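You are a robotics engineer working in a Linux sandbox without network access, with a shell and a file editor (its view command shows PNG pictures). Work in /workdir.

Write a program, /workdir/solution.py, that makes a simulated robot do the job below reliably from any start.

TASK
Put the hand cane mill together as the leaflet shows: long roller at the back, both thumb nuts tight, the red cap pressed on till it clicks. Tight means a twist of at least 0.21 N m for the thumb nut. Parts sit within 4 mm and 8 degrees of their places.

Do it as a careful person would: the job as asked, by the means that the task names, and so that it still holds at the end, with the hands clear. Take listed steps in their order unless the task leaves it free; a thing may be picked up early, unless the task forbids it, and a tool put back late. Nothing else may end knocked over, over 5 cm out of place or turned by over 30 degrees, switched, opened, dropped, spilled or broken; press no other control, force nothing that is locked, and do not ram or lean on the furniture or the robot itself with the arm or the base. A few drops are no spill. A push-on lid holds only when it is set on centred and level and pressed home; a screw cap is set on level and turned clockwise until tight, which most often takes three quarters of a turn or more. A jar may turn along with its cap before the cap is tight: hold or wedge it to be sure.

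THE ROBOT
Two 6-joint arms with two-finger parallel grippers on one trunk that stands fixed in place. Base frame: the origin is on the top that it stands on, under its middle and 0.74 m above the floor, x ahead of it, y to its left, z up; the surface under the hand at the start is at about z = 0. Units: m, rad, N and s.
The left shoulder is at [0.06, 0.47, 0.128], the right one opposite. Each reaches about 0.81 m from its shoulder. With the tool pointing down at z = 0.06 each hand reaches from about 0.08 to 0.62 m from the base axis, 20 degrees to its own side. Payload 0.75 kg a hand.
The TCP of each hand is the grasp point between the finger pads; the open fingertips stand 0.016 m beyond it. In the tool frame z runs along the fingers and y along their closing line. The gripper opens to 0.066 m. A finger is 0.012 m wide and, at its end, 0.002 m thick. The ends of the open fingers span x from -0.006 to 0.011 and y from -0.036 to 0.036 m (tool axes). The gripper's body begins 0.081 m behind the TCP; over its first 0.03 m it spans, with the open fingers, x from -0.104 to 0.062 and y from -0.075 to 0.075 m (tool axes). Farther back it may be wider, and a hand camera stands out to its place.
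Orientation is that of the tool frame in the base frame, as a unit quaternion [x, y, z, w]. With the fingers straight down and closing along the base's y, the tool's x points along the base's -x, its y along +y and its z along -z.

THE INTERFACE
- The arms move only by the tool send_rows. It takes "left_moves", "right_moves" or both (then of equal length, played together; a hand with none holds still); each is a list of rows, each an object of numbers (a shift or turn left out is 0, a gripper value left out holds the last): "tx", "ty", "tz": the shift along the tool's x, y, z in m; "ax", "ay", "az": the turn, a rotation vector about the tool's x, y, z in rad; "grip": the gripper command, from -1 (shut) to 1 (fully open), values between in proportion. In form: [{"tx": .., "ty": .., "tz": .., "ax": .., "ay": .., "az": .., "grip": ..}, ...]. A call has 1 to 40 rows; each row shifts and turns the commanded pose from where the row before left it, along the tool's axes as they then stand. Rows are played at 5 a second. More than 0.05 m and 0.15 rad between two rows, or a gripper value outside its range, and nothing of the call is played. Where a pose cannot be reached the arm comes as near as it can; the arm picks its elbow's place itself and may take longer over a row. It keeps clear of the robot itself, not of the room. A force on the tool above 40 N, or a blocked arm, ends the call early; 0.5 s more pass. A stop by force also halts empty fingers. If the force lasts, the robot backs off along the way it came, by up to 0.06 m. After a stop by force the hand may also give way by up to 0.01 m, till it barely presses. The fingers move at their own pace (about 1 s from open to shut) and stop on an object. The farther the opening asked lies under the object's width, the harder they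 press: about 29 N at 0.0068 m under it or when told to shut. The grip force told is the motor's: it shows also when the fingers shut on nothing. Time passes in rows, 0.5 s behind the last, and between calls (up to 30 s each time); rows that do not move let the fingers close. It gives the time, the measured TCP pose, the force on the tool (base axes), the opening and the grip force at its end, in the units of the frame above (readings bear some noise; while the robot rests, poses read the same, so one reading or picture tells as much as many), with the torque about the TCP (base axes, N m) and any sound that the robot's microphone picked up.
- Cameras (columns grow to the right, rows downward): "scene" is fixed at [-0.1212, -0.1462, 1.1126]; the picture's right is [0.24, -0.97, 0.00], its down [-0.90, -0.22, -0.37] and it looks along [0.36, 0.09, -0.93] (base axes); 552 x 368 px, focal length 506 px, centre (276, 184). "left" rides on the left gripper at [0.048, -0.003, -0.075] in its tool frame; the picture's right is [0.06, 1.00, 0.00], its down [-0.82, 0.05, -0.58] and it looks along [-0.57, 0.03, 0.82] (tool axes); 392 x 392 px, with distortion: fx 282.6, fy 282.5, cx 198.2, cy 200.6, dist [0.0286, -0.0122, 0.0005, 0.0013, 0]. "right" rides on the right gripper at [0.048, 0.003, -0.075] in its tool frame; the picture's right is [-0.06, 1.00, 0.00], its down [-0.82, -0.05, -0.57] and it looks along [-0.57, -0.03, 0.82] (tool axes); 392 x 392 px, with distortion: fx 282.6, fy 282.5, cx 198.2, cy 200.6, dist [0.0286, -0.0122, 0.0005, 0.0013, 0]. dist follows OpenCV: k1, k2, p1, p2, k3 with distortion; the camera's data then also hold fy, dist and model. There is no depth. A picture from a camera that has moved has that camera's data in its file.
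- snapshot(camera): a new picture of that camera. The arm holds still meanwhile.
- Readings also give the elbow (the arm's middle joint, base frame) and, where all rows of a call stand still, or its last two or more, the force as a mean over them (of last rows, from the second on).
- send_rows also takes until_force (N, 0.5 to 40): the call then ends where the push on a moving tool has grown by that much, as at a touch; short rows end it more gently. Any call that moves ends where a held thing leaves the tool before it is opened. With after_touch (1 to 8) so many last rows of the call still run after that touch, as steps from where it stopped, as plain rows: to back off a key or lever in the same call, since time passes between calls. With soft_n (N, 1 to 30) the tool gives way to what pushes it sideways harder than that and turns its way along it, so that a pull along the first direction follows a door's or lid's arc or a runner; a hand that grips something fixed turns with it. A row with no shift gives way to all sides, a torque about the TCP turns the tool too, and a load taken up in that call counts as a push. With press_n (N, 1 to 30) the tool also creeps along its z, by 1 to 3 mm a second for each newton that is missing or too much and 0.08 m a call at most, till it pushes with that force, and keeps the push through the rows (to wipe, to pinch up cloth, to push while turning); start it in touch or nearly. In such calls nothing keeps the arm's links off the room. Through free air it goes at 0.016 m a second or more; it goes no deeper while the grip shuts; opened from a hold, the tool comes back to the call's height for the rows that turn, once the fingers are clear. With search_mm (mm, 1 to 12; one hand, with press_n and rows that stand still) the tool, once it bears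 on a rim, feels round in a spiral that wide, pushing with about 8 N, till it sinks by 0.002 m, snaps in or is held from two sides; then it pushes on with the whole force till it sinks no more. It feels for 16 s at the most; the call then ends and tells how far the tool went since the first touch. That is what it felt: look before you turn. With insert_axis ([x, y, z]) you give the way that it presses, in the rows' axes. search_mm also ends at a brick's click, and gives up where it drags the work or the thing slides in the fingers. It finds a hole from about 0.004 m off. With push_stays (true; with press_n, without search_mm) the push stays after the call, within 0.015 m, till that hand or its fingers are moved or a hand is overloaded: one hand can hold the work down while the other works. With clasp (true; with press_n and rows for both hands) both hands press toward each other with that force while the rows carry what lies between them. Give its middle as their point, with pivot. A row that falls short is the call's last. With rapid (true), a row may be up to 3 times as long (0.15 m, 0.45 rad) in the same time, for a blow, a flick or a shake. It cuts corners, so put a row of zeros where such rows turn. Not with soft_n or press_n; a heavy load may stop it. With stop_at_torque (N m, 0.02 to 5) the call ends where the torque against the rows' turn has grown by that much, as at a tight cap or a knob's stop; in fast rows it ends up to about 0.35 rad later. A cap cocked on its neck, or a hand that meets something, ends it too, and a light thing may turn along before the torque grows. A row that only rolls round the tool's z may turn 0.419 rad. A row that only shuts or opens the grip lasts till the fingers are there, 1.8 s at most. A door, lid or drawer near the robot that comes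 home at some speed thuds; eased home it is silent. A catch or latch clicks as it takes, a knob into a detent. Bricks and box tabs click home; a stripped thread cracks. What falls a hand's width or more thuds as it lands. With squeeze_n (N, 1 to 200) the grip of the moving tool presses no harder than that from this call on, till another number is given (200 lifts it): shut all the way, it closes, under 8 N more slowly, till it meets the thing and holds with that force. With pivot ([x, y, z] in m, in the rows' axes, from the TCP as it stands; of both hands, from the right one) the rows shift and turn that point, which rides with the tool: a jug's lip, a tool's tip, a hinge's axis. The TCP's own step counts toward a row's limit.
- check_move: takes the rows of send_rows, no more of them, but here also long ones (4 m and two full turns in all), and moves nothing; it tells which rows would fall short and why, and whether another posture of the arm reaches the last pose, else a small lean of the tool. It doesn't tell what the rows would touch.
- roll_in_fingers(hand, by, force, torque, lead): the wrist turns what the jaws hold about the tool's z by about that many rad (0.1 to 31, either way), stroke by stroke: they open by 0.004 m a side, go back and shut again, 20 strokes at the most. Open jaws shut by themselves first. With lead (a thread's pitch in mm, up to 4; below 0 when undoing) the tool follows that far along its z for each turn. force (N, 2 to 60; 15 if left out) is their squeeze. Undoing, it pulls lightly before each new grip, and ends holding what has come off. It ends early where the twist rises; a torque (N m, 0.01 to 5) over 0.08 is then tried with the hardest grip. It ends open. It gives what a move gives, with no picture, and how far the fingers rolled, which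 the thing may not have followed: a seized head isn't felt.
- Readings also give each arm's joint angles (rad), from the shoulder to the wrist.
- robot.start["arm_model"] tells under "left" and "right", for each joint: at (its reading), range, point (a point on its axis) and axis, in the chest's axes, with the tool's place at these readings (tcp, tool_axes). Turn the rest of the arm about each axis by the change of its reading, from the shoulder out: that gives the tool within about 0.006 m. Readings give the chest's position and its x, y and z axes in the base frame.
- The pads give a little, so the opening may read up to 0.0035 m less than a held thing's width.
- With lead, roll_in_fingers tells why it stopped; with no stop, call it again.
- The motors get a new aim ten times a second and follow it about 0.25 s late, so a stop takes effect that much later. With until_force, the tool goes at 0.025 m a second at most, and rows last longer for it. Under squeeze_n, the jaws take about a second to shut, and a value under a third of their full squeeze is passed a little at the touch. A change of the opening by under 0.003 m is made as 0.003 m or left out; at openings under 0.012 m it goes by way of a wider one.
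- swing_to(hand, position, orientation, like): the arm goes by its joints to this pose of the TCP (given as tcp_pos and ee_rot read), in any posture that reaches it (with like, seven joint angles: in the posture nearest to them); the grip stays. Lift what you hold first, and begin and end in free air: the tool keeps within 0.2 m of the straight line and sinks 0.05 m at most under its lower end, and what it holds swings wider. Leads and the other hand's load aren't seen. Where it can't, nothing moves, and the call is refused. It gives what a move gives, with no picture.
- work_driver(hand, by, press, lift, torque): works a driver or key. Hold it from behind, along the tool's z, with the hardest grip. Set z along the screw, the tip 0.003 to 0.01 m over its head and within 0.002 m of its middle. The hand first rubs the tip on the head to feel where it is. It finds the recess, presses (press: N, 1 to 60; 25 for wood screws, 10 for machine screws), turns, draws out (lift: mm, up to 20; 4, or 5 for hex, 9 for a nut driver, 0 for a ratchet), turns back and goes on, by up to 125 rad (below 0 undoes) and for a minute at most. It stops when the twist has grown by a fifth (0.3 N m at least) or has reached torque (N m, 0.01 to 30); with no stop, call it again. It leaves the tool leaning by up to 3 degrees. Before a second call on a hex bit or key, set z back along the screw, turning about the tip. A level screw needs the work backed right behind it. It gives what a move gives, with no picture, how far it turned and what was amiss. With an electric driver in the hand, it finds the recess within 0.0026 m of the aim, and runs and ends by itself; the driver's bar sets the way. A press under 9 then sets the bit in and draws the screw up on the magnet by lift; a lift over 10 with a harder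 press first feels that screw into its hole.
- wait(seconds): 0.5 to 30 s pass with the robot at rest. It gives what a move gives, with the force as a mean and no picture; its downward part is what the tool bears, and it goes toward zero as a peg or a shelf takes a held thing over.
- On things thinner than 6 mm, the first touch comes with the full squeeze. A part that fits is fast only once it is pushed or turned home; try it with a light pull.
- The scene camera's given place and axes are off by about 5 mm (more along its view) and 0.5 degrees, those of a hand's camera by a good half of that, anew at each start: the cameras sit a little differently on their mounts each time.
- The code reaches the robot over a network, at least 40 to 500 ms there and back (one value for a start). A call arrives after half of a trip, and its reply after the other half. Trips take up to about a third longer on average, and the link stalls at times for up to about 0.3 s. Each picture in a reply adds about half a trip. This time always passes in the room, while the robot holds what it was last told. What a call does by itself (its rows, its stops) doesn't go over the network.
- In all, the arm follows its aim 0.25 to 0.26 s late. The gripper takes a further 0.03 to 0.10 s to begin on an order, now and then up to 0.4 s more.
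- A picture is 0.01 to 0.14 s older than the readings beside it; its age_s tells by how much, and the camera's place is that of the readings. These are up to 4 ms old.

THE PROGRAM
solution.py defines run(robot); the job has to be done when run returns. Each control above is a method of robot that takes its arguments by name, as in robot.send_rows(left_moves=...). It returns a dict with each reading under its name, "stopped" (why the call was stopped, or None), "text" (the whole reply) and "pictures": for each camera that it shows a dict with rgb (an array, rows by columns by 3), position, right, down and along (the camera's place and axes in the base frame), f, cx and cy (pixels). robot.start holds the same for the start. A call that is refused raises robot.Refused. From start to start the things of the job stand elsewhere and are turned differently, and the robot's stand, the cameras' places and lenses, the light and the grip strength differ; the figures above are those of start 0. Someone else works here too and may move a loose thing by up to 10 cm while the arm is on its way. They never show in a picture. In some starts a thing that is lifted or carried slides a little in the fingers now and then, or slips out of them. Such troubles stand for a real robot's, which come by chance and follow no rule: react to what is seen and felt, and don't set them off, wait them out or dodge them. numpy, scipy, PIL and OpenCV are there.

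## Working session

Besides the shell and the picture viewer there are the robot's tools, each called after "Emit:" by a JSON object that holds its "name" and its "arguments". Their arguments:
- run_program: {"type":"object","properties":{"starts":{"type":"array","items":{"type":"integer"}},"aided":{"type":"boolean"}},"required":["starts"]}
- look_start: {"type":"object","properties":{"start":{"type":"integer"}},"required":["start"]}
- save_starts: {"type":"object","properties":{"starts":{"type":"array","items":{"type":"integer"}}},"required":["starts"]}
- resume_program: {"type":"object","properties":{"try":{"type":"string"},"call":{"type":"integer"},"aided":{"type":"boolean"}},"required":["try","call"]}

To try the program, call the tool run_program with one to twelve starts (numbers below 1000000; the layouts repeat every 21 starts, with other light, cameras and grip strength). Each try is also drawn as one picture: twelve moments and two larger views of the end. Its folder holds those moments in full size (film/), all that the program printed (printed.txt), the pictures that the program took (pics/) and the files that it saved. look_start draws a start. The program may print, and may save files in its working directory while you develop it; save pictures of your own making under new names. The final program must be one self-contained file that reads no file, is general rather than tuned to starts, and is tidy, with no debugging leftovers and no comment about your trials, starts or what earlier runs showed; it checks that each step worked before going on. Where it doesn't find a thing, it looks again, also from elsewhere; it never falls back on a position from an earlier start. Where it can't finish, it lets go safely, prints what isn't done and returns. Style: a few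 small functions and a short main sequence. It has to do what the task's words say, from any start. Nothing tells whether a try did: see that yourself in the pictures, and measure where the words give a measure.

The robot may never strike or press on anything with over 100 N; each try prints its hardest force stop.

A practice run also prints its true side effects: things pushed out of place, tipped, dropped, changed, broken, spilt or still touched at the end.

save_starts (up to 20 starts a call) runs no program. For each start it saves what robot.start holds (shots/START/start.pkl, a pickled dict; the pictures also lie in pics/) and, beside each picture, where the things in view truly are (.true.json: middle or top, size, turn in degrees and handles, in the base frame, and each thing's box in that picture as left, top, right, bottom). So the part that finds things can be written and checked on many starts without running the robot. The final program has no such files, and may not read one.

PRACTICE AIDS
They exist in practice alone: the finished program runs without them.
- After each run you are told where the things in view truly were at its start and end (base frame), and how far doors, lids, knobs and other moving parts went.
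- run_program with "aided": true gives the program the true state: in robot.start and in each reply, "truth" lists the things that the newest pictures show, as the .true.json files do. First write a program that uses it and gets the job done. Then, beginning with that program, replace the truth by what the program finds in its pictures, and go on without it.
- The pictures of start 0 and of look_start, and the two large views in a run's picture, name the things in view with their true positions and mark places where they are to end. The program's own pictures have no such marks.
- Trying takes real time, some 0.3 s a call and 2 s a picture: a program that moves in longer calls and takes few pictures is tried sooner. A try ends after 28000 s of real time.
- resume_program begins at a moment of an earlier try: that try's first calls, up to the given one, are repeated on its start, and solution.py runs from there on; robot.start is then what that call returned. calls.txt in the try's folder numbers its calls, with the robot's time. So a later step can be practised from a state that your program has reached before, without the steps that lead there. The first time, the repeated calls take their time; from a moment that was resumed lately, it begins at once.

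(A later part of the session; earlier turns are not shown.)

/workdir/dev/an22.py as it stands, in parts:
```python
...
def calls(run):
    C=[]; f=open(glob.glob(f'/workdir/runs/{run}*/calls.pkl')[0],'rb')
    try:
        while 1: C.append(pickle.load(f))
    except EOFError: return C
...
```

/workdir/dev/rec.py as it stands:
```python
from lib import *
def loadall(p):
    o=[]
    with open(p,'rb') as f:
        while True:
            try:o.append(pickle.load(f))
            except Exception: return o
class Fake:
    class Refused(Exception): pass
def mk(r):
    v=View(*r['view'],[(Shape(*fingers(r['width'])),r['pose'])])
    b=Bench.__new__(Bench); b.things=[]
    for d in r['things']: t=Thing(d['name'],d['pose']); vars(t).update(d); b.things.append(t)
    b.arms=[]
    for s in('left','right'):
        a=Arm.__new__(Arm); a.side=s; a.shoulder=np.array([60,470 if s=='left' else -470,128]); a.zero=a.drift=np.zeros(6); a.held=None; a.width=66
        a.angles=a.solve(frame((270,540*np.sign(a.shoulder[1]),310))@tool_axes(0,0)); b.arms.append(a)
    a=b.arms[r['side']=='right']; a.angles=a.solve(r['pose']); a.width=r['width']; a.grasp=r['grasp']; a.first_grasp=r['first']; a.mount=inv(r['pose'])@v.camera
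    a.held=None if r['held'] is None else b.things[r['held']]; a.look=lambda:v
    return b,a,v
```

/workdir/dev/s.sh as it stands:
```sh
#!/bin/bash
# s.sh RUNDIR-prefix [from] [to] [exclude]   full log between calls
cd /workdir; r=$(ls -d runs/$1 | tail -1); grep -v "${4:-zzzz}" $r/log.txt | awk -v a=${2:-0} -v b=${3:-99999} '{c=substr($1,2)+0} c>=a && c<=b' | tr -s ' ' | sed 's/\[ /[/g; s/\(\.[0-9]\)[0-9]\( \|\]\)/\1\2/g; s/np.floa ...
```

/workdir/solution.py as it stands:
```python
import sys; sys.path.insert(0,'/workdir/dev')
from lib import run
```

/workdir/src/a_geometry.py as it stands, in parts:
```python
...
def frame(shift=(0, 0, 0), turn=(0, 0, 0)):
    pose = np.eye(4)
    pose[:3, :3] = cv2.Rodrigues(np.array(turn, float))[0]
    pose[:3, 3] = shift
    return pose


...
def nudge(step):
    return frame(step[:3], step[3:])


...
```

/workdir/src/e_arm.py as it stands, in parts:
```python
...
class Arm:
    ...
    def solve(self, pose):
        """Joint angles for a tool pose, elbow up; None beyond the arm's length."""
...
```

View /workdir/runs/031_start18/film.png

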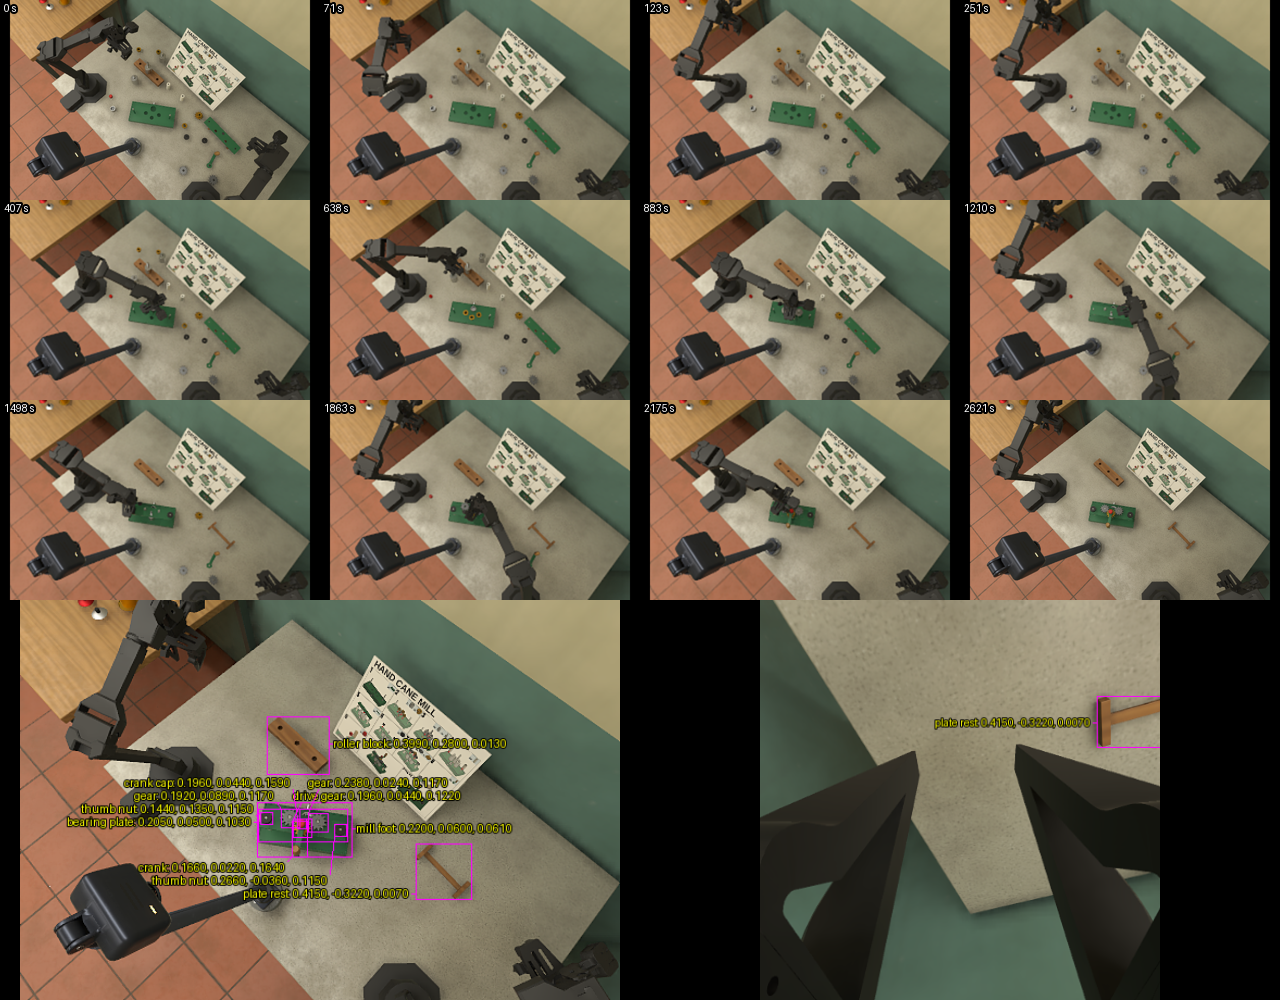

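```bash
cd /workdir; cat /tmp/d1.txt; for s in 18 3; do echo == $s; grep "=====\|TROUBLE\|END\| IN " runs/031_start$s/log.txt | sed 's/ #[0-9]*//; s/=====//; s/cpu[0-9]*//; s/^c[0-9]* IN .* pecks/ p/' | cut -c1-70 | tr '\n' ';' | cut -c1-2500; echo; done
```

```text
start0 [TROUBLE <cup 180 [ 217. -386.]>] [SHIFT cup] cu:r13/144 [TROUBLE no way to take the cup to its place] [TROUBLE no way to take the cup to its place] [TROUBLE no way to take the cup to its place] [TROUBLE no way to take the cup to its place] [TROUBLE no way to take the cup to its place] [TROUBLE no way to take the cup to its place] [TROUBLE no way to take the cup to its place] [TROUBLE no way to take the cup to its place] [TROUBLE XXXXXX] [TROUBLE <bush 90 [132. 193.]>] bu:r12/12 bu:l14/12 [SHIFT bush] bu:l12/45 bu:r10/0 sh:l8/24 [SHIFT gear] ge:r6/0 sh:r9/24 lo:l11/36 [TROUBLE <spacer 90 [ 272. -396.]>] sp:r6/0 sp:r15/54 pl:r8/0 [TROUBLE <nut 90 [353.  97.]>] nu:r7/0 R5.5 [SHIFT nut] nu:l16/36 nu:l9/0 R5.5 [TROUBLE <drive gear 180 [479. 404.]>] [SHIFT drive gear] dr:l12/135 [TROUBLE no way to take the drive gear to its place] [TROUBLE no way to take the drive gear to its place] [TROUBLE no way to take the drive gear to its place] [TROUBLE no way to take the drive gear to its place] [TROUBLE no way to take the drive gear to its place] [TROUBLE no way to take the drive gear to its place] [TROUBLE no way to take the drive gear to its place] [TROUBLE no way to take the drive gear to its place] [TROUBLE XXXXXX] [TROUBLE <gear 180 [368. -93.]>] ge:r10/0 [SHIFT gear] ge:l12/135 [TROUBLE no way to take the gear to its place] [TROUBLE no way to take the gear to its place] [TROUBLE no way to take the gear to its place] [TROUBLE no way to take the gear to its place] [TROUBLE no way to take the gear to its place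] [TROUBLE no way to take the gear to its place] [TROUBLE no way to take the gear to its place] [TROUBLE no way to take the gear to its place] [TROUBLE XXXXXX] [TROUBLE <crank -90 [ 334. -136.]>] cr:r15/45 [TROUBLE <cap 90 [202. 103.]>] ca:l17/45 128
start3 [TROUBLE <cup 180 [227. 264.]>] [SHIFT cup] cu:l13/135 [TROUBLE no way to take the cup to its place] [TROUBLE no way to take the cup to its place] [TROUBLE no way to take the cup to its place] [TROUBLE no way to take the cup to its place] [TROUBLE no way to take the cup to its place] [TROUBLE no way to take the cup to its place] [TROUBLE no way to take the cup to its place] [TROUBLE no way to take the cup to its place] [TROUBLE XXXXXX] [TROUBLE <bush 69 [ 322. -294.]>] bu:l9/0 bu:l9/0 bu:r18/54 sh:l6/12 [SHIFT spacer] sp:l3/0 sh:l7/24 lo:l6/12 [TROUBLE <spacer 90 [361. -65.]>] sp:l4/0 sp:r18/54 pl:r8/0 [TROUBLE <nut 180 [366. -91.]>] nu:r7/0 R5.5 [SHIFT nut] nu:l13/135 [TROUBLE no way to take the nut to its place] [TROUBLE no way to take the nut to its place] [TROUBLE no way to take the nut to its place] [TROUBLE no way to take the nut to its place] [TROUBLE no way to take the nut to its place] [TROUBLE no way to take the nut to its place] [TROUBLE no way to take the nut to its place] [TROUBLE no way to take the nut to its place] [TROUBLE XXXXXX] [TROUBLE <drive gear 180 [245.   9.]>] [SHIFT drive gear] dr:r13/135 [TROUBLE no way to take the drive gear to its place] [TROUBLE no way to take the drive gear to its place] [TROUBLE no way to take the drive gear to its place] [TROUBLE no way to take the drive gear to its place] [TROUBLE no way to take the drive gear to its place] [TROUBLE no way to take the drive gear to its place] [TROUBLE no way to take the drive gear to its place] [TROUBLE no way to take the drive gear to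 its place] [TROUBLE XXXXXX] [TROUBLE <gear 180 [235. 356.]>] ge:r10/0 [SHIFT gear] ge:l13/144 [TROUBLE no way to take the gear to its place] [TROUBLE no way to take the gear to its place] [TROUBLE no way to take the gear to its place] [TROUBLE no way to take the gear to its place] [TROUBLE no way to take the gear to its place] [TROUBLE no way to take the gear to its place] [TROUBLE no way to take the gear to its place] [TROUBLE no way to take the gear to its place] [TROUBLE XXXXXX] [TROUBLE <crank -90 [ 370. -330.]>] cr:r14/45 [TROUBLE <cap 180 [438. 151.]>] [SHIFT cap] ca:l14/135 [TROUBLE no way to take the cap to its place] [TROUBLE no way to take the cap to its place] [TROUBLE no way to take the cap to its place] [TROUBLE no way to take the cap to its place] [TROUBLE no way to take the cap to its place] [TROUBLE no way to take the cap to its place] [TROUBLE no way to take the cap to its place] [TROUBLE no way to take the cap to its place] [TROUBLE XXXXXX] 214
start5 [TROUBLE <cup 180 [205. 253.]>] [SHIFT cup] cu:l13/135 [TROUBLE no way to take the cup to its place] [TROUBLE no way to take the cup to its place] [TROUBLE no way to take the cup to its place] [TROUBLE no way to take the cup to its place] [TROUBLE no way to take the cup to its place] [TROUBLE no way to take the cup to its place] [TROUBLE no way to take the cup to its place] [TROUBLE no way to take the cup to its place] [TROUBLE XXXXXX] [TROUBLE <bush 69 [178. 197.]>] bu:l9/0 bu:l13/12 bu:l18/54 sh:l2/0 sh:l6/12 lo:l8/24 [TROUBLE <spacer 90 [331. -24.]>] sp:l4/0 [SHIFT spacer] sp:l16/54 sp:r8/24 pl:r8/0 [TROUBLE <nut 90 [ 375. -106.]>] nu:r7/0 R5.5 [SHIFT nut] nu:r6/90 [TROUBLE no way to take the nut to its place] [TROUBLE no way to take the nut to its place] [TROUBLE no way to take the nut to its place] [TROUBLE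 no way to take the nut to its place] [TROUBLE no way to take the nut to its place] [TROUBLE no way to take the nut to its place] [TROUBLE no way to take the nut to its place] [TROUBLE no way to take the nut to its place] [TROUBLE XXXXXX] [TROUBLE <drive gear 90 [ 347. -170.]>] dr:r13/36 [TROUBLE <gear 90 [199. 277.]>] ge:r13/12 [SHIFT gear] ge:l13/45 ge:l12/0 [TROUBLE <crank -90 [426. -89.]>] [SHIFT crank] cr:r14/90 [TROUBLE no way to take the crank to its place] [TROUBLE no way to take the crank to its place] [TROUBLE no way to take the crank to its place] [TROUBLE no way to take the crank to its place] [TROUBLE no way to take the crank to its place] [TROUBLE no way to take the crank to its place] [TROUBLE no way to take the crank to its place] [TROUBLE no way to take the crank to its place] [TROUBLE XXXXXX] [TROUBLE <cap 90 [ 371. -175.]>] ca:r18/45 132
start10 [TROUBLE <cup 90 [ 244. -110.]>] [SHIFT cup] cu:r12/90 [TROUBLE no way to take the cup to its place] [TROUBLE no way to take the cup to its place] [TROUBLE no way to take the cup to its place] [TROUBLE no way to take the cup to its place] [TROUBLE no way to take the cup to its place] [TROUBLE no way to take the cup to its place] [TROUBLE no way to take the cup to its place] [TROUBLE no way to take the cup to its place] [TROUBLE XXXXXX] [TROUBLE <bush 90 [475. 112.]>] bu:l9/0 bu:l10/0 bu:r18/41 sh:l2/0 sh:l7/24 lo:l4/0 [TROUBLE <spacer 90 [139. 294.]>] sp:l4/0 sp:l16/45 pl:r12/12 [TROUBLE <nut 180 [418. 240.]>] nu:r7/0 R5.5 [TROUBLE no way to take the nut to its place] [TROUBLE no way to take the nut to its place] [TROUBLE no way to take the nut to its place] [TROUBLE no way to take the nut to its place] [TROUBLE no way to take the nut to its place] [TROUBLE no way to take the nut to its place] [TROUBLE no way to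 take the nut to its place] [TROUBLE no way to take the nut to its place] [TROUBLE XXXXXX] [TROUBLE <drive gear 180 [195. 294.]>] [SHIFT drive gear] dr:l12/135 [TROUBLE no way to take the drive gear to its place] [TROUBLE no way to take the drive gear to its place] [TROUBLE no way to take the drive gear to its place] [TROUBLE no way to take the drive gear to its place] [TROUBLE no way to take the drive gear to its place] [TROUBLE no way to take the drive gear to its place] [TROUBLE no way to take the drive gear to its place] [TROUBLE no way to take the drive gear to its place] [TROUBLE XXXXXX] [TROUBLE <gear 180 [ 164. -263.]>] ge:r11/0 [SHIFT gear] ge:r14/144 [TROUBLE no way to take the gear to its place] [TROUBLE no way to take the gear to its place] [TROUBLE no way to take the gear to its place] [TROUBLE no way to take the gear to its place] [TROUBLE no way to take the gear to its place] [TROUBLE no way to take the gear to its place] [TROUBLE no way to take the gear to its place] [TROUBLE no way to take the gear to its place] [TROUBLE XXXXXX] [TROUBLE <crank -90 [393.  33.]>] cr:r15/54 [TROUBLE <cap 90 [219. 332.]>] [SHIFT cap] ca:l9/90 [TROUBLE no way to take the cap to its place] [TROUBLE no way to take the cap to its place] [TROUBLE no way to take the cap to its place] [TROUBLE no way to take the cap to its place] [TROUBLE no way to take the cap to its place] [TROUBLE no way to take the cap to its place] [TROUBLE no way to take the cap to its place] [TROUBLE no way to take the cap to its place] [TROUBLE XXXXXX] 266
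start18 [TROUBLE <cup 90 [476. 408.]>] cu:l17/54 [TROUBLE <bush 180 [ 190. -368.]>] bu:l9/0 bu:r10/0 [SHIFT bush] bu:r14/144 [TROUBLE no way to take the bush to its place] [TROUBLE no way to take the bush to its place] [TROUBLE no way to take the bush to its place] [TROUBLE no way to take the bush to its place] [TROUBLE no way to take the bush to its place] [TROUBLE no way to take the bush to its place] [TROUBLE no way to take the bush to its place] [TROUBLE no way to take the bush to its place] [TROUBLE XXXXXX] sh:l2/0 sh:l4/0 lo:l3/0 [TROUBLE <spacer 90 [ 236. -261.]>] sp:l4/0 sp:r15/54 pl:r12/12 [TROUBLE <nut 90 [ 216. -278.]>] nu:r7/0 R5.5 [SHIFT nut] nu:r15/54 nu:l8/0 R5.5 [TROUBLE <drive gear 180 [ 380. -357.]>] [SHIFT drive gear] dr:r12/135 [TROUBLE no way to take the drive gear to its place] [TROUBLE no way to take the drive gear to its place] [TROUBLE no way to take the drive gear to its place] [TROUBLE no way to take the drive gear to its place] [TROUBLE no way to take the drive gear to its place] [TROUBLE no way to take the drive gear to its place] [TROUBLE no way to take the drive gear to its place] [TROUBLE no way to take the drive gear to its place] [TROUBLE XXXXXX] [TROUBLE <gear 180 [402.  34.]>] ge:r15/24 [SHIFT gear] ge:r13/135 [TROUBLE no way to take the gear to its place] [TROUBLE no way to take the gear to its place] [TROUBLE no way to take the gear to its place] [TROUBLE no way to take the gear to its place] [TROUBLE no way to take the gear to its place] [TROUBLE no way to take the gear to its place] [TROUBLE no way to take the gear to its place] [TROUBLE no way to take the gear to its place] [TROUBLE XXXXXX] [TROUBLE <crank 90 [333. 114.]>] [SHIFT crank] cr:l14/90 [TROUBLE no way to take the crank to its place] [TROUBLE no way to take the crank to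 its place] [TROUBLE no way to take the crank to its place] [TROUBLE no way to take the crank to its place] [TROUBLE no way to take the crank to its place] [TROUBLE no way to take the crank to its place] [TROUBLE no way to take the crank to its place] [TROUBLE no way to take the crank to its place] [TROUBLE XXXXXX] [TROUBLE <cap 180 [ 125. -103.]>] [TROUBLE no way to take the cap to its place] [TROUBLE no way to take the cap to its place] [TROUBLE no way to take the cap to its place] [TROUBLE no way to take the cap to its place] [TROUBLE no way to take the cap to its place] [TROUBLE no way to take the cap to its place] [TROUBLE no way to take the cap to its place] [TROUBLE no way to take the cap to its place] [TROUBLE XXXXXX] 536
== 18
c100  cup t333 ; p 1;c129  bush t401 ; p 1;c155  bush t462 ; p 1;c185  bush t532 ; p 1;c215  short roller t609 ; p 1;c253  short roller t698 ; p 2;c296  long roller t799 ; p 1;c332  spacer t879 ; p 1;c363  spacer t954 ; p 1;c397  plate t1043 ; p 1;c437  nut t1138 ; p 4;c537  nut t1351 ; p 1;c655  drive gear t1629 ; p 2;c697  gear t1725 ; p 2;c735  gear t1811 ; p 1;c769  crank t1897 ; p 2;c810  cap t1997 ; p 1;c836 TROUBLE the cap has shifted too far in the fingers;c849  cap t2095 ; p 5;c915 TROUBLE the cap does not click;c918 TROUBLE the left arm stopped short;c1068 END 2620.2 161.882415155;

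== 3
c144  cup t421 ; p 3;c188  bush t511 ;c192 TROUBLE the bush is not where it should be;c212  bush t584 ; p 2;c247  bush t662 ; p 11;c353  bush t852 ; p 8;c432  short roller t994 ; p 1;c467  short roller t1071 ;c618 TROUBLE the short roller does not go in;c634  short roller t1414 ; p 1;c672  long roller t1497 ; p 1;c708  spacer t1577 ; p 1;c746  spacer t1667 ; p 1;c784  plate t1761 ; p 4;c843  nut t1867 ; p 2;c918  nut t2026 ; p 1;c997  drive gear t2190 ; p 1;c1027  gear t2252 ;c1140 TROUBLE the gear does not go in;c1156  gear t2473 ;c1267 TROUBLE the gear does not go in;c1283  gear t2689 ;c1389 TROUBLE the gear does not go in;c1402 TROUBLE the right arm stopped short;c1415 TROUBLE the right arm stopped short;c1429 TROUBLE the right arm stopped short;c1442 TROUBLE the right arm stopped short;c1456 TROUBLE the right arm stopped short;c1470 TROUBLE the right arm stopped short;c1485 END 3034.8 262.443253279;
```

```bash
cd /workdir; for r in 030_start0 030_start2 030_start3 030_start7 031_start18 031_start3; do echo $r $(ls runs/$r/pics/*.png | wc -l) $(ls -l --time-style=+%T runs/$r/state | sed -n '2,$p' | awk '{print $6}' | sort | sed -n '1p;$p') $(stat -c %y runs/$r/log.txt runs/$r/solution.py runs/$r/film.png | cut -c12-19); done; ls -ltr --time-style=+%T runs/031_start18/state | awk '{print $6,$7}' | tr '\n' ' '; nproc; ps aux --sort=-%cpu | head -5 | cut -c1-160
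```

```text
030_start0 121 17:48:32 17:57:24 17:58:05 17:38:36 00:00:00
030_start2 124 17:46:12 17:50:17 17:51:53 17:38:36 00:00:00
030_start3 178 17:48:28 18:06:50 18:07:42 17:38:36 00:00:00
030_start7 187 17:48:34 18:36:05 18:36:22 17:38:35 00:00:00
031_start18 273 19:14:52 20:03:04 20:14:44 19:07:50 00:00:00
031_start3 304 19:18:08 20:21:43 20:30:48 19:07:50 00:00:00
  19:14:52 100.pkl 19:16:17 129.pkl 19:17:48 155.pkl 19:19:14 185.pkl 19:20:58 215.pkl 19:22:41 253.pkl 19:24:43 296.pkl 19:26:22 332.pkl 19:28:16 363.pkl 19:30:28 397.pkl 19:33:07 437.pkl 19:40:50 537.pkl 19:50:08 655.pkl 19:52:30 697.pkl 19:54:44 735.pkl 19:56:53 769.pkl 20:00:01 810.pkl 20:03:04 849.pkl 2
USER       PID %CPU %MEM    VSZ   RSS TTY      STAT START   TIME COMMAND
root      7689  0.3  0.0      0     0 ?        I    17:06   0:42 [kdamond.0]
root         1  0.2  0.3  66024 14020 ?        S<Ll 05:17   2:22 /process_api --firecracker-init --addr 0.0.0.0:2024 --max-ws-buffer-size 32768 --block-local-co
root      8960  0.0  0.0      0     0 ?        I    20:30   0:00 [kworker/0:0-events]
```

```bash
cd /workdir; for r in runs/028_* runs/027_*; do echo $r $(stat -c %y $r/solution.py | cut -c12-19) $(ls -l --time-style=+%T $r | grep -v "00:00:00" | sed -n '2,$p' | awk '{print $6}' | sort | sed -n '$p'); done | head -24; free -m; df -h /workdir | tail -1; W=135 dev/s.sh 031_start18 820 925 'over \|alt '
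```

```text
runs/028_start0 15:23:59 16:36:18
runs/028_start1 15:24:29 16:38:01
runs/028_start10 15:23:40 16:36:03
runs/028_start13 15:23:40 16:37:38
runs/028_start17 15:23:57 16:25:09
runs/028_start18 15:23:59 16:13:29
runs/028_start19 15:23:40 16:26:48
runs/028_start20 15:23:40 16:15:47
runs/028_start3 15:24:33 16:39:50
runs/028_start5 15:24:32 16:39:24
runs/028_start7 15:23:57 16:34:16
runs/028_start8 15:24:30 16:34:13
runs/027_start0 14:14:59 14:56:07
runs/027_start1 14:15:03 14:18:07
runs/027_start10 14:14:26 14:55:59
runs/027_start13 14:13:50 14:17:14
runs/027_start17 14:13:51 14:14:36
runs/027_start18 14:14:23 14:18:07
runs/027_start19 14:15:01 14:18:15
runs/027_start20 14:14:23 14:16:15
runs/027_start3 14:14:26 14:18:16
runs/027_start5 14:15:01 14:18:44
runs/027_start7 14:13:50 15:01:23
runs/027_start8 14:13:51 14:17:26
               total        used        free      shared  buff/cache   available
Mem:            3984         355        3598          13         259        3629
Swap:              0           0           0
/dev/vda        252G  3.3G   78G   4% /
c822 #187 LOAD cap 0.9 [1.0 -0.1 -1.8 0.0 0.7 0.0] 20.7
c825 #189 MILL 0.6 745 [0.0 0.0 -0.9 -0.0 -0.1 -0.1]
c825 #189 LOAD cap 0.7 [-0.0 0.1 1.1 -0.0 -1.1 -0.1] 20.7
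c825 #190 SEEN [-0.8 -0.3 25.8 -1.2 -0.3 0.1]
c829 #190 down 11.6 [-0.3 0.6 11.5 -0.0 -0.2 -0.0] [3.5 -9.5 2.7]
c830 #190 down 9.4 [-1.9 -0. 11.0 -0.2 -0.0 -0.1] [2.8 -7.4 1.4]
c831 #190 down 7.2 [-1.2 0.4 8.1 0.0 0.1 0.0] [-0.4 5.3 2.5]
c832 #190 down 2 [-1.2 0.6 8.0 -0.8 -0.4 0.2] [2.4 -7.8 6.4]
c833 #191 MILL 0.6 765 [0.0 0.0 0. -0. 0.0 0.0]
c833 #191 LOAD cap 0.6 [0.0 0.0 0.0 0.0 -0.1 0.0] 20.7
c833 #192 SEEN [-1.0 0.7 8.0 -0.9 -0.4 0.1]
c833 #192 IN cap pecks 1
c834 #192 PRESS 14 [1.4 -4.5 16.2] [199.0 40.0 172.4]
c836 #193 MILL 0.6 763 [-0.0 -0.2 -0.6 -0.1 -0.0 -0.1]
c836 #193 LOAD cap 0.6 [0.8 -0.0 -3.1 -0.0 -18.9 -0.1] 20.7
c836 #194 SEEN [-0.6 -1.1 12.1 -20.5 -6.2 0.1]
c836 #194 TROUBLE the cap has shifted too far in the fingers
c839 #194 LOAD cap 0.8 [0. 0.0 5.4 0.0 18.6 0.0] 20.7
c841 #195 LOAD cap 0.7 [-0.1 -0. -0.1 0.0 -0.1 0.1] 20.7
c845 #196 down 1.8 [-1.5 0.2 1.9 -0.2 0.1 -0.1] [5.6 -8.6 -1.2]
c846 #196 down -0.4 [-0.3 0.1 2.2 -0.3 -0.2 -0.2] [2.7 -4. -1.3]
c849 #196 SIGHT cap 0.7 68 [0.5 -0.0 1.5]
c849 #197 ===== cap t2095 cpu139
c849 #197 PLAN cap left 8.6 lean 0 [340.0 79.9 12.2]
c852 #197 SIGHT cap 0.8 60 [-1.9 -0.1 1.3]
c855 #198 SIGHT cap 0.9 73 [-0.5 -0.2 0.1]
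c857 #199 SIGHT cap 0.9 86 [-0.1 -0.0 -0.8]
c859 #200 miss [-0.3 0.3 2.1 0.0 -0.0 0.0]
c862 #200 LOAD cap 0.9 [0.0 0. 0.7 -0.1 -0.2 0.0] 20.6
c864 #202 MILL 0.6 738 [-0.6 -0.1 -0.4 -0.0 -0.0 0.3]
c864 #202 LOAD cap 0.9 [0.2 -0.0 -0.5 0.0 0.4 -0.1] 20.6
c864 #203 SEEN [-2.2 -0.6 25.5 -0. 0.3 -0.0]
c866 #203 down 14.5 [0.1 -0.9 14.6 -0.1 0.0 -0.1] [-0.1 1.8 4.1]
c867 #203 down 12.3 [0.4 -1.1 14.4 -0.1 -0.0 -0.0] [-1.3 0.3 8.8]
c868 #203 down 10.1 [0.5 -1.1 14.2 -0.2 -0.1 -0.0] [-0.6 -1.5 13.3]
c869 #204 MILL 0.6 752 [-0.1 -0.5 0. -0.1 -0.1 -0.0]
c869 #204 LOAD cap 0.8 [-0.4 0.0 2.8 -0.0 26.1 -0.0] 20.6
c869 #205 SEEN [-2.5 1.5 12.3 17.9 18.2 0.0]
c877 #205 down 14.8 [1.1 -0.6 16.5 -0.1 -0.6 -0.1 ] [0.9 0.3 5.2]
c878 #205 down 12.6 [1.9 -0.9 16.2 -0.4 -0.6 0.2] [0.6 -0.5 7.9]
c879 #206 MILL 0.6 696 [0.5 0.4 2.3 0.1 0.0 -0.2]
c879 #206 LOAD cap 0.8 [0.4 -0.0 0.1 0.0 0.6 -0.1] 20.6
c879 #207 SEEN [2.3 -1.1 13.5 0.1 -0.1 0.7]
c884 #207 down 14.3 [3.2 1.0 13.4 -0.0 -0.1 -0.0] [0.3 -0.6 3.9]
c885 #207 down 12.1 [3.3 1.2 13.5 0.1 -0.4 -0.1] [1.3 -3. -1.1]
c886 #207 down 9.9 [2.5 0.9 13.3 -0.1 -0.4 0.1] [2.3 -5.2 2.4]
c887 #208 MILL 0.6 692 [0.4 0.0 0.1 -0.0 -0.0 0.0]
c887 #208 LOAD cap 0.8 [-0.1 0. 0.1 0.0 -0. 0.0] 20.6
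c887 #209 SEEN [2.8 0.7 13.1 -0.2 -0.5 0.0]
c890 #209 down 14.8 [0.4 1.5 14.5 -0.2 -0.2 -0.0] [0.1 -0.3 1.8]
c891 #209 down 12.6 [0.6 2.5 13.3 -0.0 -0.0 -0.0] [-0.9 1.3 1.9]
c892 #209 down 10.4 [1.3 1.4 13.3 -0.1 -0.5 -0.0] [-0.1 0.7 6.4]
c893 #210 MILL 0.6 702 [0.2 0.0 0.1 -0.0 -0.2 -0.0]
c893 #210 LOAD cap 0.8 [0.0 0.0 -0.1 -0.0 -0.0 -0.0] 20.6
c893 #211 SEEN [1.0 2. 13.2 -0.3 -0.7 0.0]
c897 #211 down 14.4 [-3.2 0.3 13.0 0.1 0.0 -0.1] [0.3 -1.4 2.5]
c898 #211 down 12.2 [-2.8 0.7 12.5 0.1 0.1 -0.1] [-0.8 1.6 1.6]
c899 #211 down 10.0 [-1.4 0.3 10.1 -0.0 0.0 0.1] [-0.3 -0.7 2.8]
c900 #211 down 7.8 [-1.9 0.4 8.1 -0.0 0.2 0.2] [0.7 0.8 2. ]
c901 #211 down 2 [-1.7 -0.1 4.3 -0.0 -0.0 0.1 ] [0.3 0.2 4.8]
c902 #211 down -0.2 [-1.3 -0.6 4.1 -0.1 -0.2 0.1] [-0.3 3.3 10.7]
c903 #212 MILL 0.6 711 [1.7 0.3 0.8 0.0 -0.6 0.2]
c903 #212 LOAD cap 0.7 [-0.1 -0.0 0.2 -0.0 0.0 0.1] 20.6
c903 #213 SEEN [-1.1 -0.5 3.0 -0.3 -0.9 -0.1]
c903 #213 IN cap pecks 5
c904 #213 PRESS 14 [-1.8 6.1 16.5] [197.5 49.0 175.4]
c906 #214 MILL 0.6 714 [0.2 0.6 0.6 0.1 0.0 0.1]
c906 #214 LOAD cap 0.7 [-0.1 0.0 -0.1 -0.0 -0.0 0.0] 20.6
c906 #215 SEEN [-0.4 -1.0 2.1 -0.7 -1.6 -0.4 ]
c907 #215 ROBOT send_rows heard: snap
c907 #215 PRESS 22 [-4.9 11.1 24.3] [198.7 44.6 166.6]
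c909 #216 MILL 0.5 744 [-0.1 0.0 -0.0 -0.0 -0.1 0.1]
c909 #216 LOAD cap 0.8 [-5.6 0.1 -1.6 -0.0 14.4 -0.1] 21.1
c909 #217 SEEN [4.4 -5.4 -2.4 7. 5.5 -0.2]
c910 #217 ROBOT send_rows stopped in row 7 (left hand): the force on the tool passed its limit at 45 N (the readings are from after the
c910 #217 PRESS 30 [-0.2 3.1 1.9] [198.9 44.0 166.0]
c912 #218 MILL 0.6 773 [0.6 0.1 0.0 0.1 -0.0 -0.2]
c912 #218 LOAD cap 0.7 [0.1 -0.0 0.0 -0.0 0.0 0.2] 20.9
c912 #219 SEEN [5.7 -6.4 -2.9 5.6 3.7 -0.1]
c913 #219 ROBOT send_rows stopped in row 7 (left hand): the force on the tool passed its limit at 47 N (the readings are from after the
c913 #219 PRESS 30 [-1.1 2.3 1. ] [199.1 43.4 165.9 ]
c915 #220 MILL 0.6 798 [0.2 -0.1 0.1 -0.0 -0.2 0.1]
c915 #220 LOAD cap 0.6 [0.2 0.0 0.2 0. 0.4 -0.3] 20.9
c915 #221 SEEN [6.8 -7.3 -3.0 3.7 1.9 0.1]
c915 #221 TROUBLE the cap does not click
c917 #221 ROBOT send_rows stopped in row 19 (left hand): the held thing left the tool; the commanded pose is now the measured one
c918 #221 TROUBLE the left arm stopped short
```

```bash
cd /workdir; W=100 dev/s.sh 031_start3 258 312 'alt \|MILL\|LOAD' | cut -d' ' -f1,3-; grep RESULT runs/031_start3/log.txt | cut -c1-170
```

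```text
c263 SEEN [1.1 -0.0 25.0 -1.2 -1.3 -0.3]
c264 over [0. 0. 16.5] [1.0 0.7 16.7 0.1 0.2 0.2]
c265 over [0. 0. 16.5] [1.0 1.2 15.4 0.1 -0.0 -0.0]
c266 over [0. 0. 16.5] [-1.6 -2.6 18.4 -0.4 -0.0 0.1]
c267 down 15.5 [-0.8 -2.5 15.2 0.2 0.0 0.1] [-1.5 7.4 -1.2]
c268 down 13.3 [-0.2 -1.2 13.3 0.2 -0.2 -0.0] [1.7 -9.4 -0.9]
c269 down 11.1 [-0.7 -1.6 13.3 0.0 -0.0 -0.1 ] [0.5 3. 5.4]
c270 down 8.9 [-0.7 -1.7 13.3 0.0 -0.0 -0.1 ] [0.5 1.3 10.8]
c271 SEEN [-0.5 -1.5 13.3 -0.7 -0.4 0.0]
c273 over [-0.2 -0.2 16.6] [-0.7 1.5 17.3 0.2 -0.0 -0.3]
c274 over [-0.2 -0.2 16.6] [-1.9 -1.4 17.2 -0.3 -0.0 0.0]
c275 over [-0.2 -0.2 16.6] [-0.3 -0.0 16.8 -0.0 0.1 0.0]
c276 down 14.6 [1.0 1.4 13.3 0.4 0.0 0.0] [-1.8 1.7 0.7]
c277 down 12.4 [0.0 0.7 13.3 0.3 0.3 0.2] [1. -5.3 -1.6]
c278 down 10.2 [1.0 0.1 12.7 0.0 -0.0 -0.0] [0.8 -4.7 0.1]
c279 SEEN [0.7 0.0 12.5 0.8 0.5 -0.3]
c281 over [-0.5 -0.8 15.8] [1.2 0.7 14.3 0.4 -0.0 0.0]
c282 over [-0.5 -0.8 15.8] [-0.2 -1.2 14.6 -0.0 0.0 0.1 ]
c283 down 12.5 [-0.6 -2.2 13.3 -0.2 0.0 0.1] [1.4 -2.8 11. ]
c284 down 10.3 [-0.5 -2.2 13.3 -0.2 -0.1 -0.1] [-0.6 -1.7 8.9]
c285 SEEN [-0.2 -2.1 13.7 -1.2 -0.6 -0.0]
c287 over [0.1 0.7 17.2] [-1.2 -0.1 16.1 0.0 0.1 -0.1 ]
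c288 over [0.1 0.7 17.2] [-0.5 0.1 18.5 -0.1 0.0 0.0]
c289 over [0.1 0.7 17.2] [1.4 0.9 18.6 0.0 -0.1 -0.1]
c290 down 15.5 [0.3 1.2 14.9 0.1 0.1 0.0] [-0.3 -0.3 1.8]
c291 down 13.3 [0.8 -0.3 12.5 -0.2 0.3 0.0] [0.2 -4.1 7. ]
c292 down 11.1 [1.0 -0.6 12.3 -0.3 0.1 -0.0] [-0.5 -2. 5.5]
c293 down 8.9 [1.7 -1.4 11.5 -0.4 -0.1 0.1 ] [-0.6 -5.1 8.2]
c294 SEEN [1.1 -0.8 10.4 2.1 1.3 0.1]
c296 over [-1.2 0.6 14.2] [-0.4 1.1 12.3 0.3 0.0 0.3 ]
c297 over [-1.2 0.6 14.2] [-0.0 1.4 13.6 0.2 -0.0 0.1]
c298 over [-1.2 0.6 14.2] [-1.5 0.9 14.6 -0.0 0.1 -0.1]
c299 down 12.4 [-0.8 0.2 12.2 -0.3 -0.4 -0.1] [0.8 -2.4 9.2]
c300 down 10.2 [-0.8 -0.1 12.2 -0.6 -0.0 0.3] [-0.9 4.4 2.9]
c301 down 8.0 [-0.2 -0.6 12.2 -0.6 -0.3 -0.1] [-0.1 7.5 3.4]
c302 SEEN [-0.1 -0.6 12.3 -0.6 -0.4 -0.1]
c304 over [0.3 0.4 15.6] [-1.8 0.2 15. -0.0 0.0 -0.2]
c305 over [0.3 0.4 15.6] [-1.0 -0.0 15.3 -0.1 -0.0 -0.1]
c306 over [0.3 0.4 15.6] [-0.0 0.9 15.3 -0.0 0.2 0.1]
c307 down 13.2 [1.6 2.5 13.0 0.0 -0.2 0.1] [0.2 0.6 6.5]
c308 down 11.0 [1.3 -1. 12.9 -0.5 -0.3 -0.0] [-0.4 3.2 0. ]
c309 down 8.8 [0.4 -0.0 11.2 -0.3 -0.1 -0.0] [1.3 -1.4 5. ]
c310 SEEN [0.3 0.0 11.0 -0.2 -0.0 -0.1]
c312 over [-0.8 2.1 14.1] [-0.5 3.6 14.2 0.2 -0.0 -0.2]
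c188 #14 RESULT cup 0.85 [ 1.3   0.15  0.65 -0.13 -0.32  0.16] [([0.4, -32.0, 31.0], 168, 0)]
c247 #31 RESULT bush 0.63 [ 0.34 -0.12  0.96 -0.38 -0.08 -0.05] [([1.5, 23.0, 28.0], 349, 0)]
c353 #61 RESULT bush 0.66 [ 0.95 -0.6  -0.03 -0.17  0.21 -0.15] [([1.5, 23.0, 28.0], 349, 0), ([-39.2, 0.3, 28.0], 165, 0)]
c432 #85 RESULT bush 0.65 [-0.45 -0.81 -0.94  0.13 -0.12 -0.02] [([1.5, 23.0, 28.0], 349, 0), ([40.9, -1.3, 28.0], 314, 0), ([-39.2, 0.3, 28.0], 165, 0)]
c467 #96 RESULT short roller 0.62 [ 1.11 -0.01  1.76 -0.56  0.3   0.05] [([-40.2, 0.3, 73.0], 48, 0)]
c672 #149 RESULT short roller 0.66 [ 0.73  1.71  1.01 -0.15 -0.83 -0.05] [([40.9, 0.7, 73.0], 75, 0), ([-40.2, 0.3, 73.0], 48, 0)]
c708 #159 RESULT long roller 0.8 [ 0.91  0.06  0.94  0.36 -0.56  0.  ] [([1.4, 24.0, 91.0], 0, 0)]
c746 #169 RESULT spacer 0.92 [-1.14  0.48  0.81  0.93  0.11  0.05] [([-104.4, 11.2, 64.0], 115, 0)]
c784 #179 RESULT spacer 0.81 [-1.54  0.17 -0.55  1.12 -0.14 -0.62] [([104.7, 10.8, 64.0], 52, 0), ([-104.4, 11.2, 64.0], 115, 0)]
c843 #195 RESULT plate 0.55 [ 0.07 -1.25 -0.12  0.32  0.41  0.08] [([0.7, 12.0, 103.0], 0, 0)]
c918 #207 RESULT nut 0.6 [-1.95  0.22  1.58 -0.08 -0.1  -0.43] []
c997 #217 RESULT nut 0.67 [-0.07  0.41  0.97 -0.05  0.23 -0.25] [([-104.4, 11.2, 115.0], 41, 0)]
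c1027 #227 RESULT drive gear 0.8 [ 0.32 -0.42  2.87  0.21 -0.05  0.13] [([1.5, 23.0, 122.0], 181, 0)]
```

```bash
cd /workdir/dev; cat > fr.py <<'E'
from rec import *
def armof(s):
    a=Arm.__new__(Arm); a.side=s; a.shoulder=np.array([60,470 if s=='left' else -470,128]); a.zero=a.drift=np.zeros(6); return a
def moves(run):
    """per send_rows: side, call, aim angles of each row, angles before, angles after, force, options"""
    A={s:armof(s) for s in('left','right')}; aim={}; q={}; out=[]
    for i,(n,k,r) in enumerate(loadall(f'/workdir/runs/{run}/calls.pkl')):
        if n=='snapshot': continue
        s=k.get('hand') or ('left' if 'left_moves' in k else 'right'); a=A[s]
        P=frame(np.array(r[s+'_tcp_pos'])*1000,Rotation.from_quat(r[s+'_ee_rot']).as_rotvec()); now=a.solve(P)
        if n=='swing_to': aim[s]=frame(np.array(k['position'])*1000,Rotation.from_quat(k['orientation']).as_rotvec())
        elif n=='send_rows' and s in aim:
            rows=[a.solve(aim[s])]
            for row in k[s+'_moves']:
                aim[s]=aim[s]@nudge(np.array([row.get(x,0) for x in('tx','ty','tz','ax','ay','az')])*[1000,1000,1000,1,1,1]); rows.append(a.solve(aim[s]))
            if not r['stopped'] and all(x is not None for x in rows) and 'press_n' not in k:
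                out.append(dict(side=s,call=i+1,aims=np.array(rows),q0=q.get(s),q1=now,force=np.array(r[s+'_contact_force']),torque=np.array(r[s+'_torque']),grip='grip' in k[s+'_moves'][0],width=r[s+'_grip_width'],pos=P[:3,3],arm=a))
        q[s]=now
    return out
if __name__=='__main__':
  for run in sys.argv[1:]:
    M=moves(run)
    for s in('left','right'):
        o=''
        for j in range(6):
            e={1:[],-1:[]}
            for m in M:
                if m['side']!=s or m['q0'] is None or m['grip'] or m['force'][2]>4: continue
                d=m['q1'][j]-m['q0'][j]; last=m['aims'][-3][j]-m['aims'][-4][j] if len(m['aims'])>3 else 0
                if abs(d)>0.002 and d*last>0: e[int(np.sign(d))].append((m['aims'][-1][j]-m['q1'][j]-m['arm'].lag(m['q1'],0)[j])*1000)
            if e[1] and e[-1]: o+=f' | {(np.median(e[1])-np.median(e[-1]))/2:4.1f} o{(np.median(e[1])+np.median(e[-1]))/2:5.1f} s{(np.std(e[1])+np.std(e[-1]))/2:3.1f}'
        print(run,s[0],o)
E
python3 fr.py 030_start0 030_start2 030_start3 030_start7 031_start18 031_start3
```

```text
030_start0 l  |  0.7 o  4.4 s3.5 |  9.8 o  7.0 s4.9 |  7.2 o -4.7 s4.4 |  1.8 o -2.3 s3.6 |  5.1 o -1.1 s3.8 |  1.5 o -2.1 s4.4
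030_start0 r  |  1.5 o -2.5 s3.4 | 11.0 o  0.8 s5.3 |  8.3 o -4.6 s6.6 |  1.7 o  0.4 s3.9 |  4.1 o  2.2 s6.0 |  1.4 o  0.3 s4.5
030_start2 l  |  2.4 o -0.9 s3.2 |  8.7 o  1.1 s4.5 |  7.6 o  0.6 s4.6 |  1.0 o -0.3 s1.9 |  3.0 o -2.3 s3.6 |  1.5 o -1.1 s3.2
030_start2 r  |  4.7 o -1.4 s2.6 |  9.2 o  1.6 s4.3 |  6.9 o -2.0 s3.5 | -0.5 o -1.5 s2.7 |  3.1 o -0.2 s2.1 |  0.9 o -1.1 s2.1
030_start3 l  |  1.8 o  0.3 s3.4 | 13.4 o  1.5 s6.0 |  6.6 o  3.0 s5.4 |  1.3 o -2.3 s3.3 |  3.9 o -7.3 s4.5 |  1.7 o -0.3 s5.2
030_start3 r  |  1.9 o -1.0 s3.1 |  9.6 o  2.5 s4.6 |  4.5 o -4.4 s6.1 |  0.4 o  3.7 s2.0 |  3.4 o  0.1 s3.8 |  1.5 o  2.5 s3.5
030_start7 l  |  2.9 o  2.7 s7.7 |  9.3 o  3.1 s13.1 |  5.7 o -1.1 s6.4 |  2.3 o -2.1 s17.3 |  5.1 o  0.6 s8.5 |  0.9 o  1.2 s18.8
030_start7 r  | -1.5 o  7.5 s4.7 | 12.8 o -5.4 s6.4 |  6.9 o  3.8 s6.3 |  3.3 o  2.9 s6.2 |  2.2 o -1.7 s5.4 |  2.6 o  1.4 s6.0
031_start18 l  |  1.4 o  1.4 s3.0 | 12.6 o -0.1 s6.5 |  6.1 o -3.8 s6.4 |  1.5 o -1.6 s4.3 |  2.6 o -0.8 s4.2 |  3.2 o -1.8 s6.5
031_start18 r  |  2.7 o  2.1 s4.8 | 11.9 o -1.8 s5.8 |  7.7 o  2.9 s7.5 |  2.4 o  2.1 s3.0 |  2.4 o -1.7 s6.1 |  2.8 o  2.4 s4.9
031_start3 l  |  2.6 o  3.3 s9.4 | 14.9 o -8.4 s12.5 |  7.8 o 10.3 s11.9 |  2.5 o -5.1 s10.1 |  4.4 o -2.8 s6.8 | -0.2 o 12.0 s13.0
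031_start3 r  |  2.3 o -1.4 s4.7 | 12.4 o  0.9 s5.9 |  5.9 o -1.8 s8.0 |  1.3 o -0.6 s2.7 |  3.0 o -0.7 s5.7 |  2.1 o  1.0 s5.9
```

```bash
cd /workdir/dev; python3 - <<'E'
from fr import *
np.set_printoptions(precision=1,suppress=True,linewidth=200,formatter={'float':lambda x:f'{x:5.1f}'})
for run,a,b in(('031_start3',262,292),('031_start18',140,152)):
  for m in moves(run):
    if a<=m['call']<=b and not m['grip']:
        print(m['call'],len(m['aims'])-1,'daim',(m['aims'][-1]-m['aims'][0])*1000,'dq',(m['q1']-m['q0'])*1000,'e',(m['aims'][-1]-m['q1']-m['arm'].lag(m['q1'],0))*1000,round(m['force'][2]))
  print([m['q1'] for m in moves(run) if m['call']>=a][2])
E
```

```text
262 2 daim [  0.0   0.0   0.0   0.0   0.0   0.0] dq [  0.3  -0.3   4.0   0.1  -3.7   0.1] e [ -1.9   9.0  15.6   2.1  -3.4  -0.1] 2
264 10 daim [  7.2  29.7 -37.4 -17.0  29.4   1.7] dq [  7.2  32.8 -26.9 -14.9  27.0   0.6] e [ -1.9   6.1   5.0   0.0  -1.1   1.0] -1
265 4 daim [ -6.1 -31.3  17.7   8.9 -11.4   0.3] dq [ -1.7  -1.7   7.3   4.4  -7.1   2.4] e [ -6.3 -23.4  15.4   4.5  -5.4  -1.1] -2
266 3 daim [ -0.8  -0.2 -17.2  -8.9   0.0  -6.6] dq [ -5.9  -2.5  -6.4  -5.0  -0.6  -7.2] e [ -1.1 -21.1   4.6   0.5  -4.7  -0.5] -4
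267 4 daim [ -3.6  38.2  -7.3   9.0  11.1   0.0] dq [  0.1  13.4 -11.9   3.3   9.7  -0.6] e [ -4.8   3.8   9.2   6.2  -3.4   0.1] -1
268 5 daim [ -0.0 -28.2  19.6   0.0 -14.9  -0.0] dq [  0.0  -2.3  10.7   4.5 -10.0   1.2] e [ -4.9 -22.1  18.1   1.7  -8.3  -1.1] -1
269 4 daim [ -0.0  32.9   3.5  -8.0  -5.9   0.0] dq [  0.7  -0.9   1.3  -4.4  -1.8   3.4] e [ -5.6  11.6  20.3  -1.9 -12.4  -4.5] 5
270 5 daim [ -0.0   2.4   3.5  -0.0  -5.9  -2.9] dq [ -0.0   0.3  -0.6  -0.0   0.3  -0.0] e [ -5.6  13.7  24.4  -1.9 -18.5  -7.5] 11
272 4 daim [  0.0 -39.5 -27.2   0.0  30.3   0.0] dq [  1.5  -9.8  -0.6  -6.0  10.6  -2.4] e [ -7.1 -16.1  -2.3   4.1   1.2  -5.0] -2
273 8 daim [ -0.0  38.8 -14.0   7.4  20.4  12.3] dq [ -0.1  10.4 -13.7   8.1  21.1   9.9] e [ -7.0  12.3  -2.6   3.5   0.4  -2.6] -1
274 4 daim [  0.0   1.7  -2.1  -9.4 -10.0  -7.9] dq [ -2.5  -0.1   0.2  -4.9  -9.6  -8.6] e [ -4.5  14.1  -4.8  -1.0  -0.1  -1.8] -2
275 5 daim [  9.0   1.7  -2.1  -0.0  11.8   7.6] dq [  4.6   4.2  -5.7  -1.1   8.5   5.1] e [ -0.1  11.6  -1.2   0.1   3.2   0.7] 0
276 4 daim [ -0.0   1.4  20.8   8.6 -15.6  -0.0] dq [  1.6   6.6   0.9   4.8  -0.7   0.2] e [ -1.7   6.5  18.7   3.8 -11.7   0.5] 1
277 5 daim [ -5.1 -28.3   3.6  -8.0  -5.9  -0.0] dq [  0.4   0.7  -1.4  -5.9   0.9  -0.9] e [ -7.2 -22.5  23.7   1.7 -18.6   1.3] -2
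278 6 daim [ -0.0   2.3   3.6   8.0  -5.9   0.0] dq [ -0.8  -1.9   5.3   4.2 -10.7   3.4] e [ -6.4 -18.3  22.0   5.5 -13.8  -2.1] 0
280 4 daim [  0.0  -4.2 -29.0  -0.0  26.9   0.0] dq [ -0.5   0.1 -13.8   1.5  18.0  -0.3] e [ -5.8 -22.5   6.8   4.0  -4.8  -1.8] -3
281 11 daim [ -1.4 -13.5  39.4   2.5 -36.5 -12.8] dq [ -0.2 -12.6  29.0   3.9 -31.9  -9.5] e [ -7.1 -23.6  17.2   2.6  -9.4  -5.2] -2
282 4 daim [ -1.2  -1.9   1.0  -9.4  -1.8  -0.2] dq [ -2.3  -1.8   1.8  -4.7  -6.8  -1.2] e [ -5.9 -23.7  16.4  -2.1  -4.3  -4.2] 0
283 4 daim [ -0.1  34.8   2.7  -0.0  -6.9  -0.0] dq [ -1.0   0.4   3.7  -1.6  -8.3  -0.8] e [ -5.1  10.6  15.4  -0.5  -2.9  -3.4] 11
284 4 daim [ -0.0   2.4   3.5   8.4  -5.9   6.5] dq [ -1.2   0.2  -0.3   2.9  -0.1   2.4] e [ -3.9  12.8  19.3   5.0  -8.8   0.7] 9
286 4 daim [  0.0 -38.5 -25.1   0.0  21.5  -0.0] dq [  0.2  -2.0  -5.9   1.4   9.2   0.2] e [ -4.2 -23.7   0.1   3.6   3.5   0.5] -4
287 8 daim [  6.7  42.0 -19.4  -8.6  32.4   4.0] dq [  0.7  12.5 -20.0  -3.6  31.6   2.5] e [  1.8   5.9   0.7  -1.3   4.2   1.9] -2
288 3 daim [  1.1 -31.6  -0.0   0.0   0.3   0.2] dq [  1.7  -4.7  -0.3  -0.1   2.1  -0.9] e [  1.2 -21.1   1.0  -1.2   2.4   3.1] -5
289 3 daim [  0.4  31.4   0.0   8.6  -0.0   0.6] dq [  2.3   1.1  -2.4   4.5   2.4   4.0] e [ -0.7   9.2   3.4   2.9  -0.0  -0.4] 0
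290 4 daim [  2.0   3.3  17.1  -9.1 -13.2   0.0] dq [ -0.0   5.1   4.3  -4.2  -4.9  -2.1] e [  1.4   7.4  16.3  -2.1  -8.4   1.7] 2
291 4 daim [ -0.0   2.3   3.7   0.0  -5.9   1.5] dq [  2.3   3.6   1.8  -5.9 -10.9   3.5] e [ -1.0   6.2  18.1   3.8  -3.4  -0.3] 7
292 4 daim [ -0.0  -0.0   3.6   8.0  -5.9  -0.0] dq [ -1.2  -0.9   2.2   2.8  -4.3   0.8] e [  0.2   7.0  19.5   9.0  -5.0  -1.1] 6
[ -1.4   0.6   1.3   0.0   1.3  -0.1]
141 40 daim [-1225.1 126.9 -170.3  10.6  73.3  66.1] dq [-1225.9  95.0 -178.9  12.1  77.7  68.0] e [  3.1  20.3  -0.3  -2.2  -1.8   0.1] 1
142 1 daim [  0.0   0.0   0.0   0.0   0.0   0.0] dq [ -0.1   1.5  -1.4   0.4   2.6  -0.2] e [  3.2  18.8   1.1  -2.7  -4.5   0.2] 2
144 8 daim [  5.7  11.4  14.2  -7.1 -30.7  -9.2] dq [  5.6  14.3  14.1  -4.8 -31.9  -3.5] e [  3.3  16.1   1.2  -5.0  -3.3  -5.5] 1
145 4 daim [ -5.4   0.2 -17.6   9.2   0.0  -1.4] dq [ -1.0   2.8  -4.1   4.3  -0.7  -1.0] e [ -1.1  13.6 -12.4  -0.1  -2.6  -5.9] 0
146 4 daim [ -0.0   3.4  20.6  -0.0  -8.7   0.6] dq [  0.3   1.6   9.3  -2.0 -14.9  -0.9] e [ -1.4  15.3  -1.1   1.9   3.6  -4.3] 2
147 3 daim [ -0.0   2.9   0.0  -0.5   0.0  -0.0] dq [ -1.3   0.2   2.5   1.8  -1.6  -0.5] e [ -0.1  17.9  -3.6  -0.4   5.2  -3.9] 1
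148 4 daim [  5.9   2.9   0.0   0.0 -12.2  -0.0] dq [  0.2   3.2   0.2   1.4  -5.0  -0.5] e [  5.6  17.7  -3.8  -1.7  -2.0  -3.3] 2
149 6 daim [  0.1   9.4  16.1  -8.0 -19.0  -0.0] dq [  3.7  12.6  10.8  -8.4 -19.4   2.2] e [  2.0  14.5   1.5  -1.2  -1.6  -5.5] 2
150 4 daim [ -4.6   3.1   3.0   8.0  -6.0  -0.0] dq [ -2.2   3.3  -1.4   3.6   0.6  -6.5] e [ -0.4  14.2   5.9   3.2  -8.3   1.0] 7
151 5 daim [ -0.0   3.1   2.9   0.0  -6.0   6.0] dq [ -0.1   0.5  -0.9  -0.0   0.3   7.1] e [ -0.2  16.8   9.6   3.2 -14.5  -0.1] 8
[ -1.3   0.4   1.6   0.0   1.2   0.0]
```

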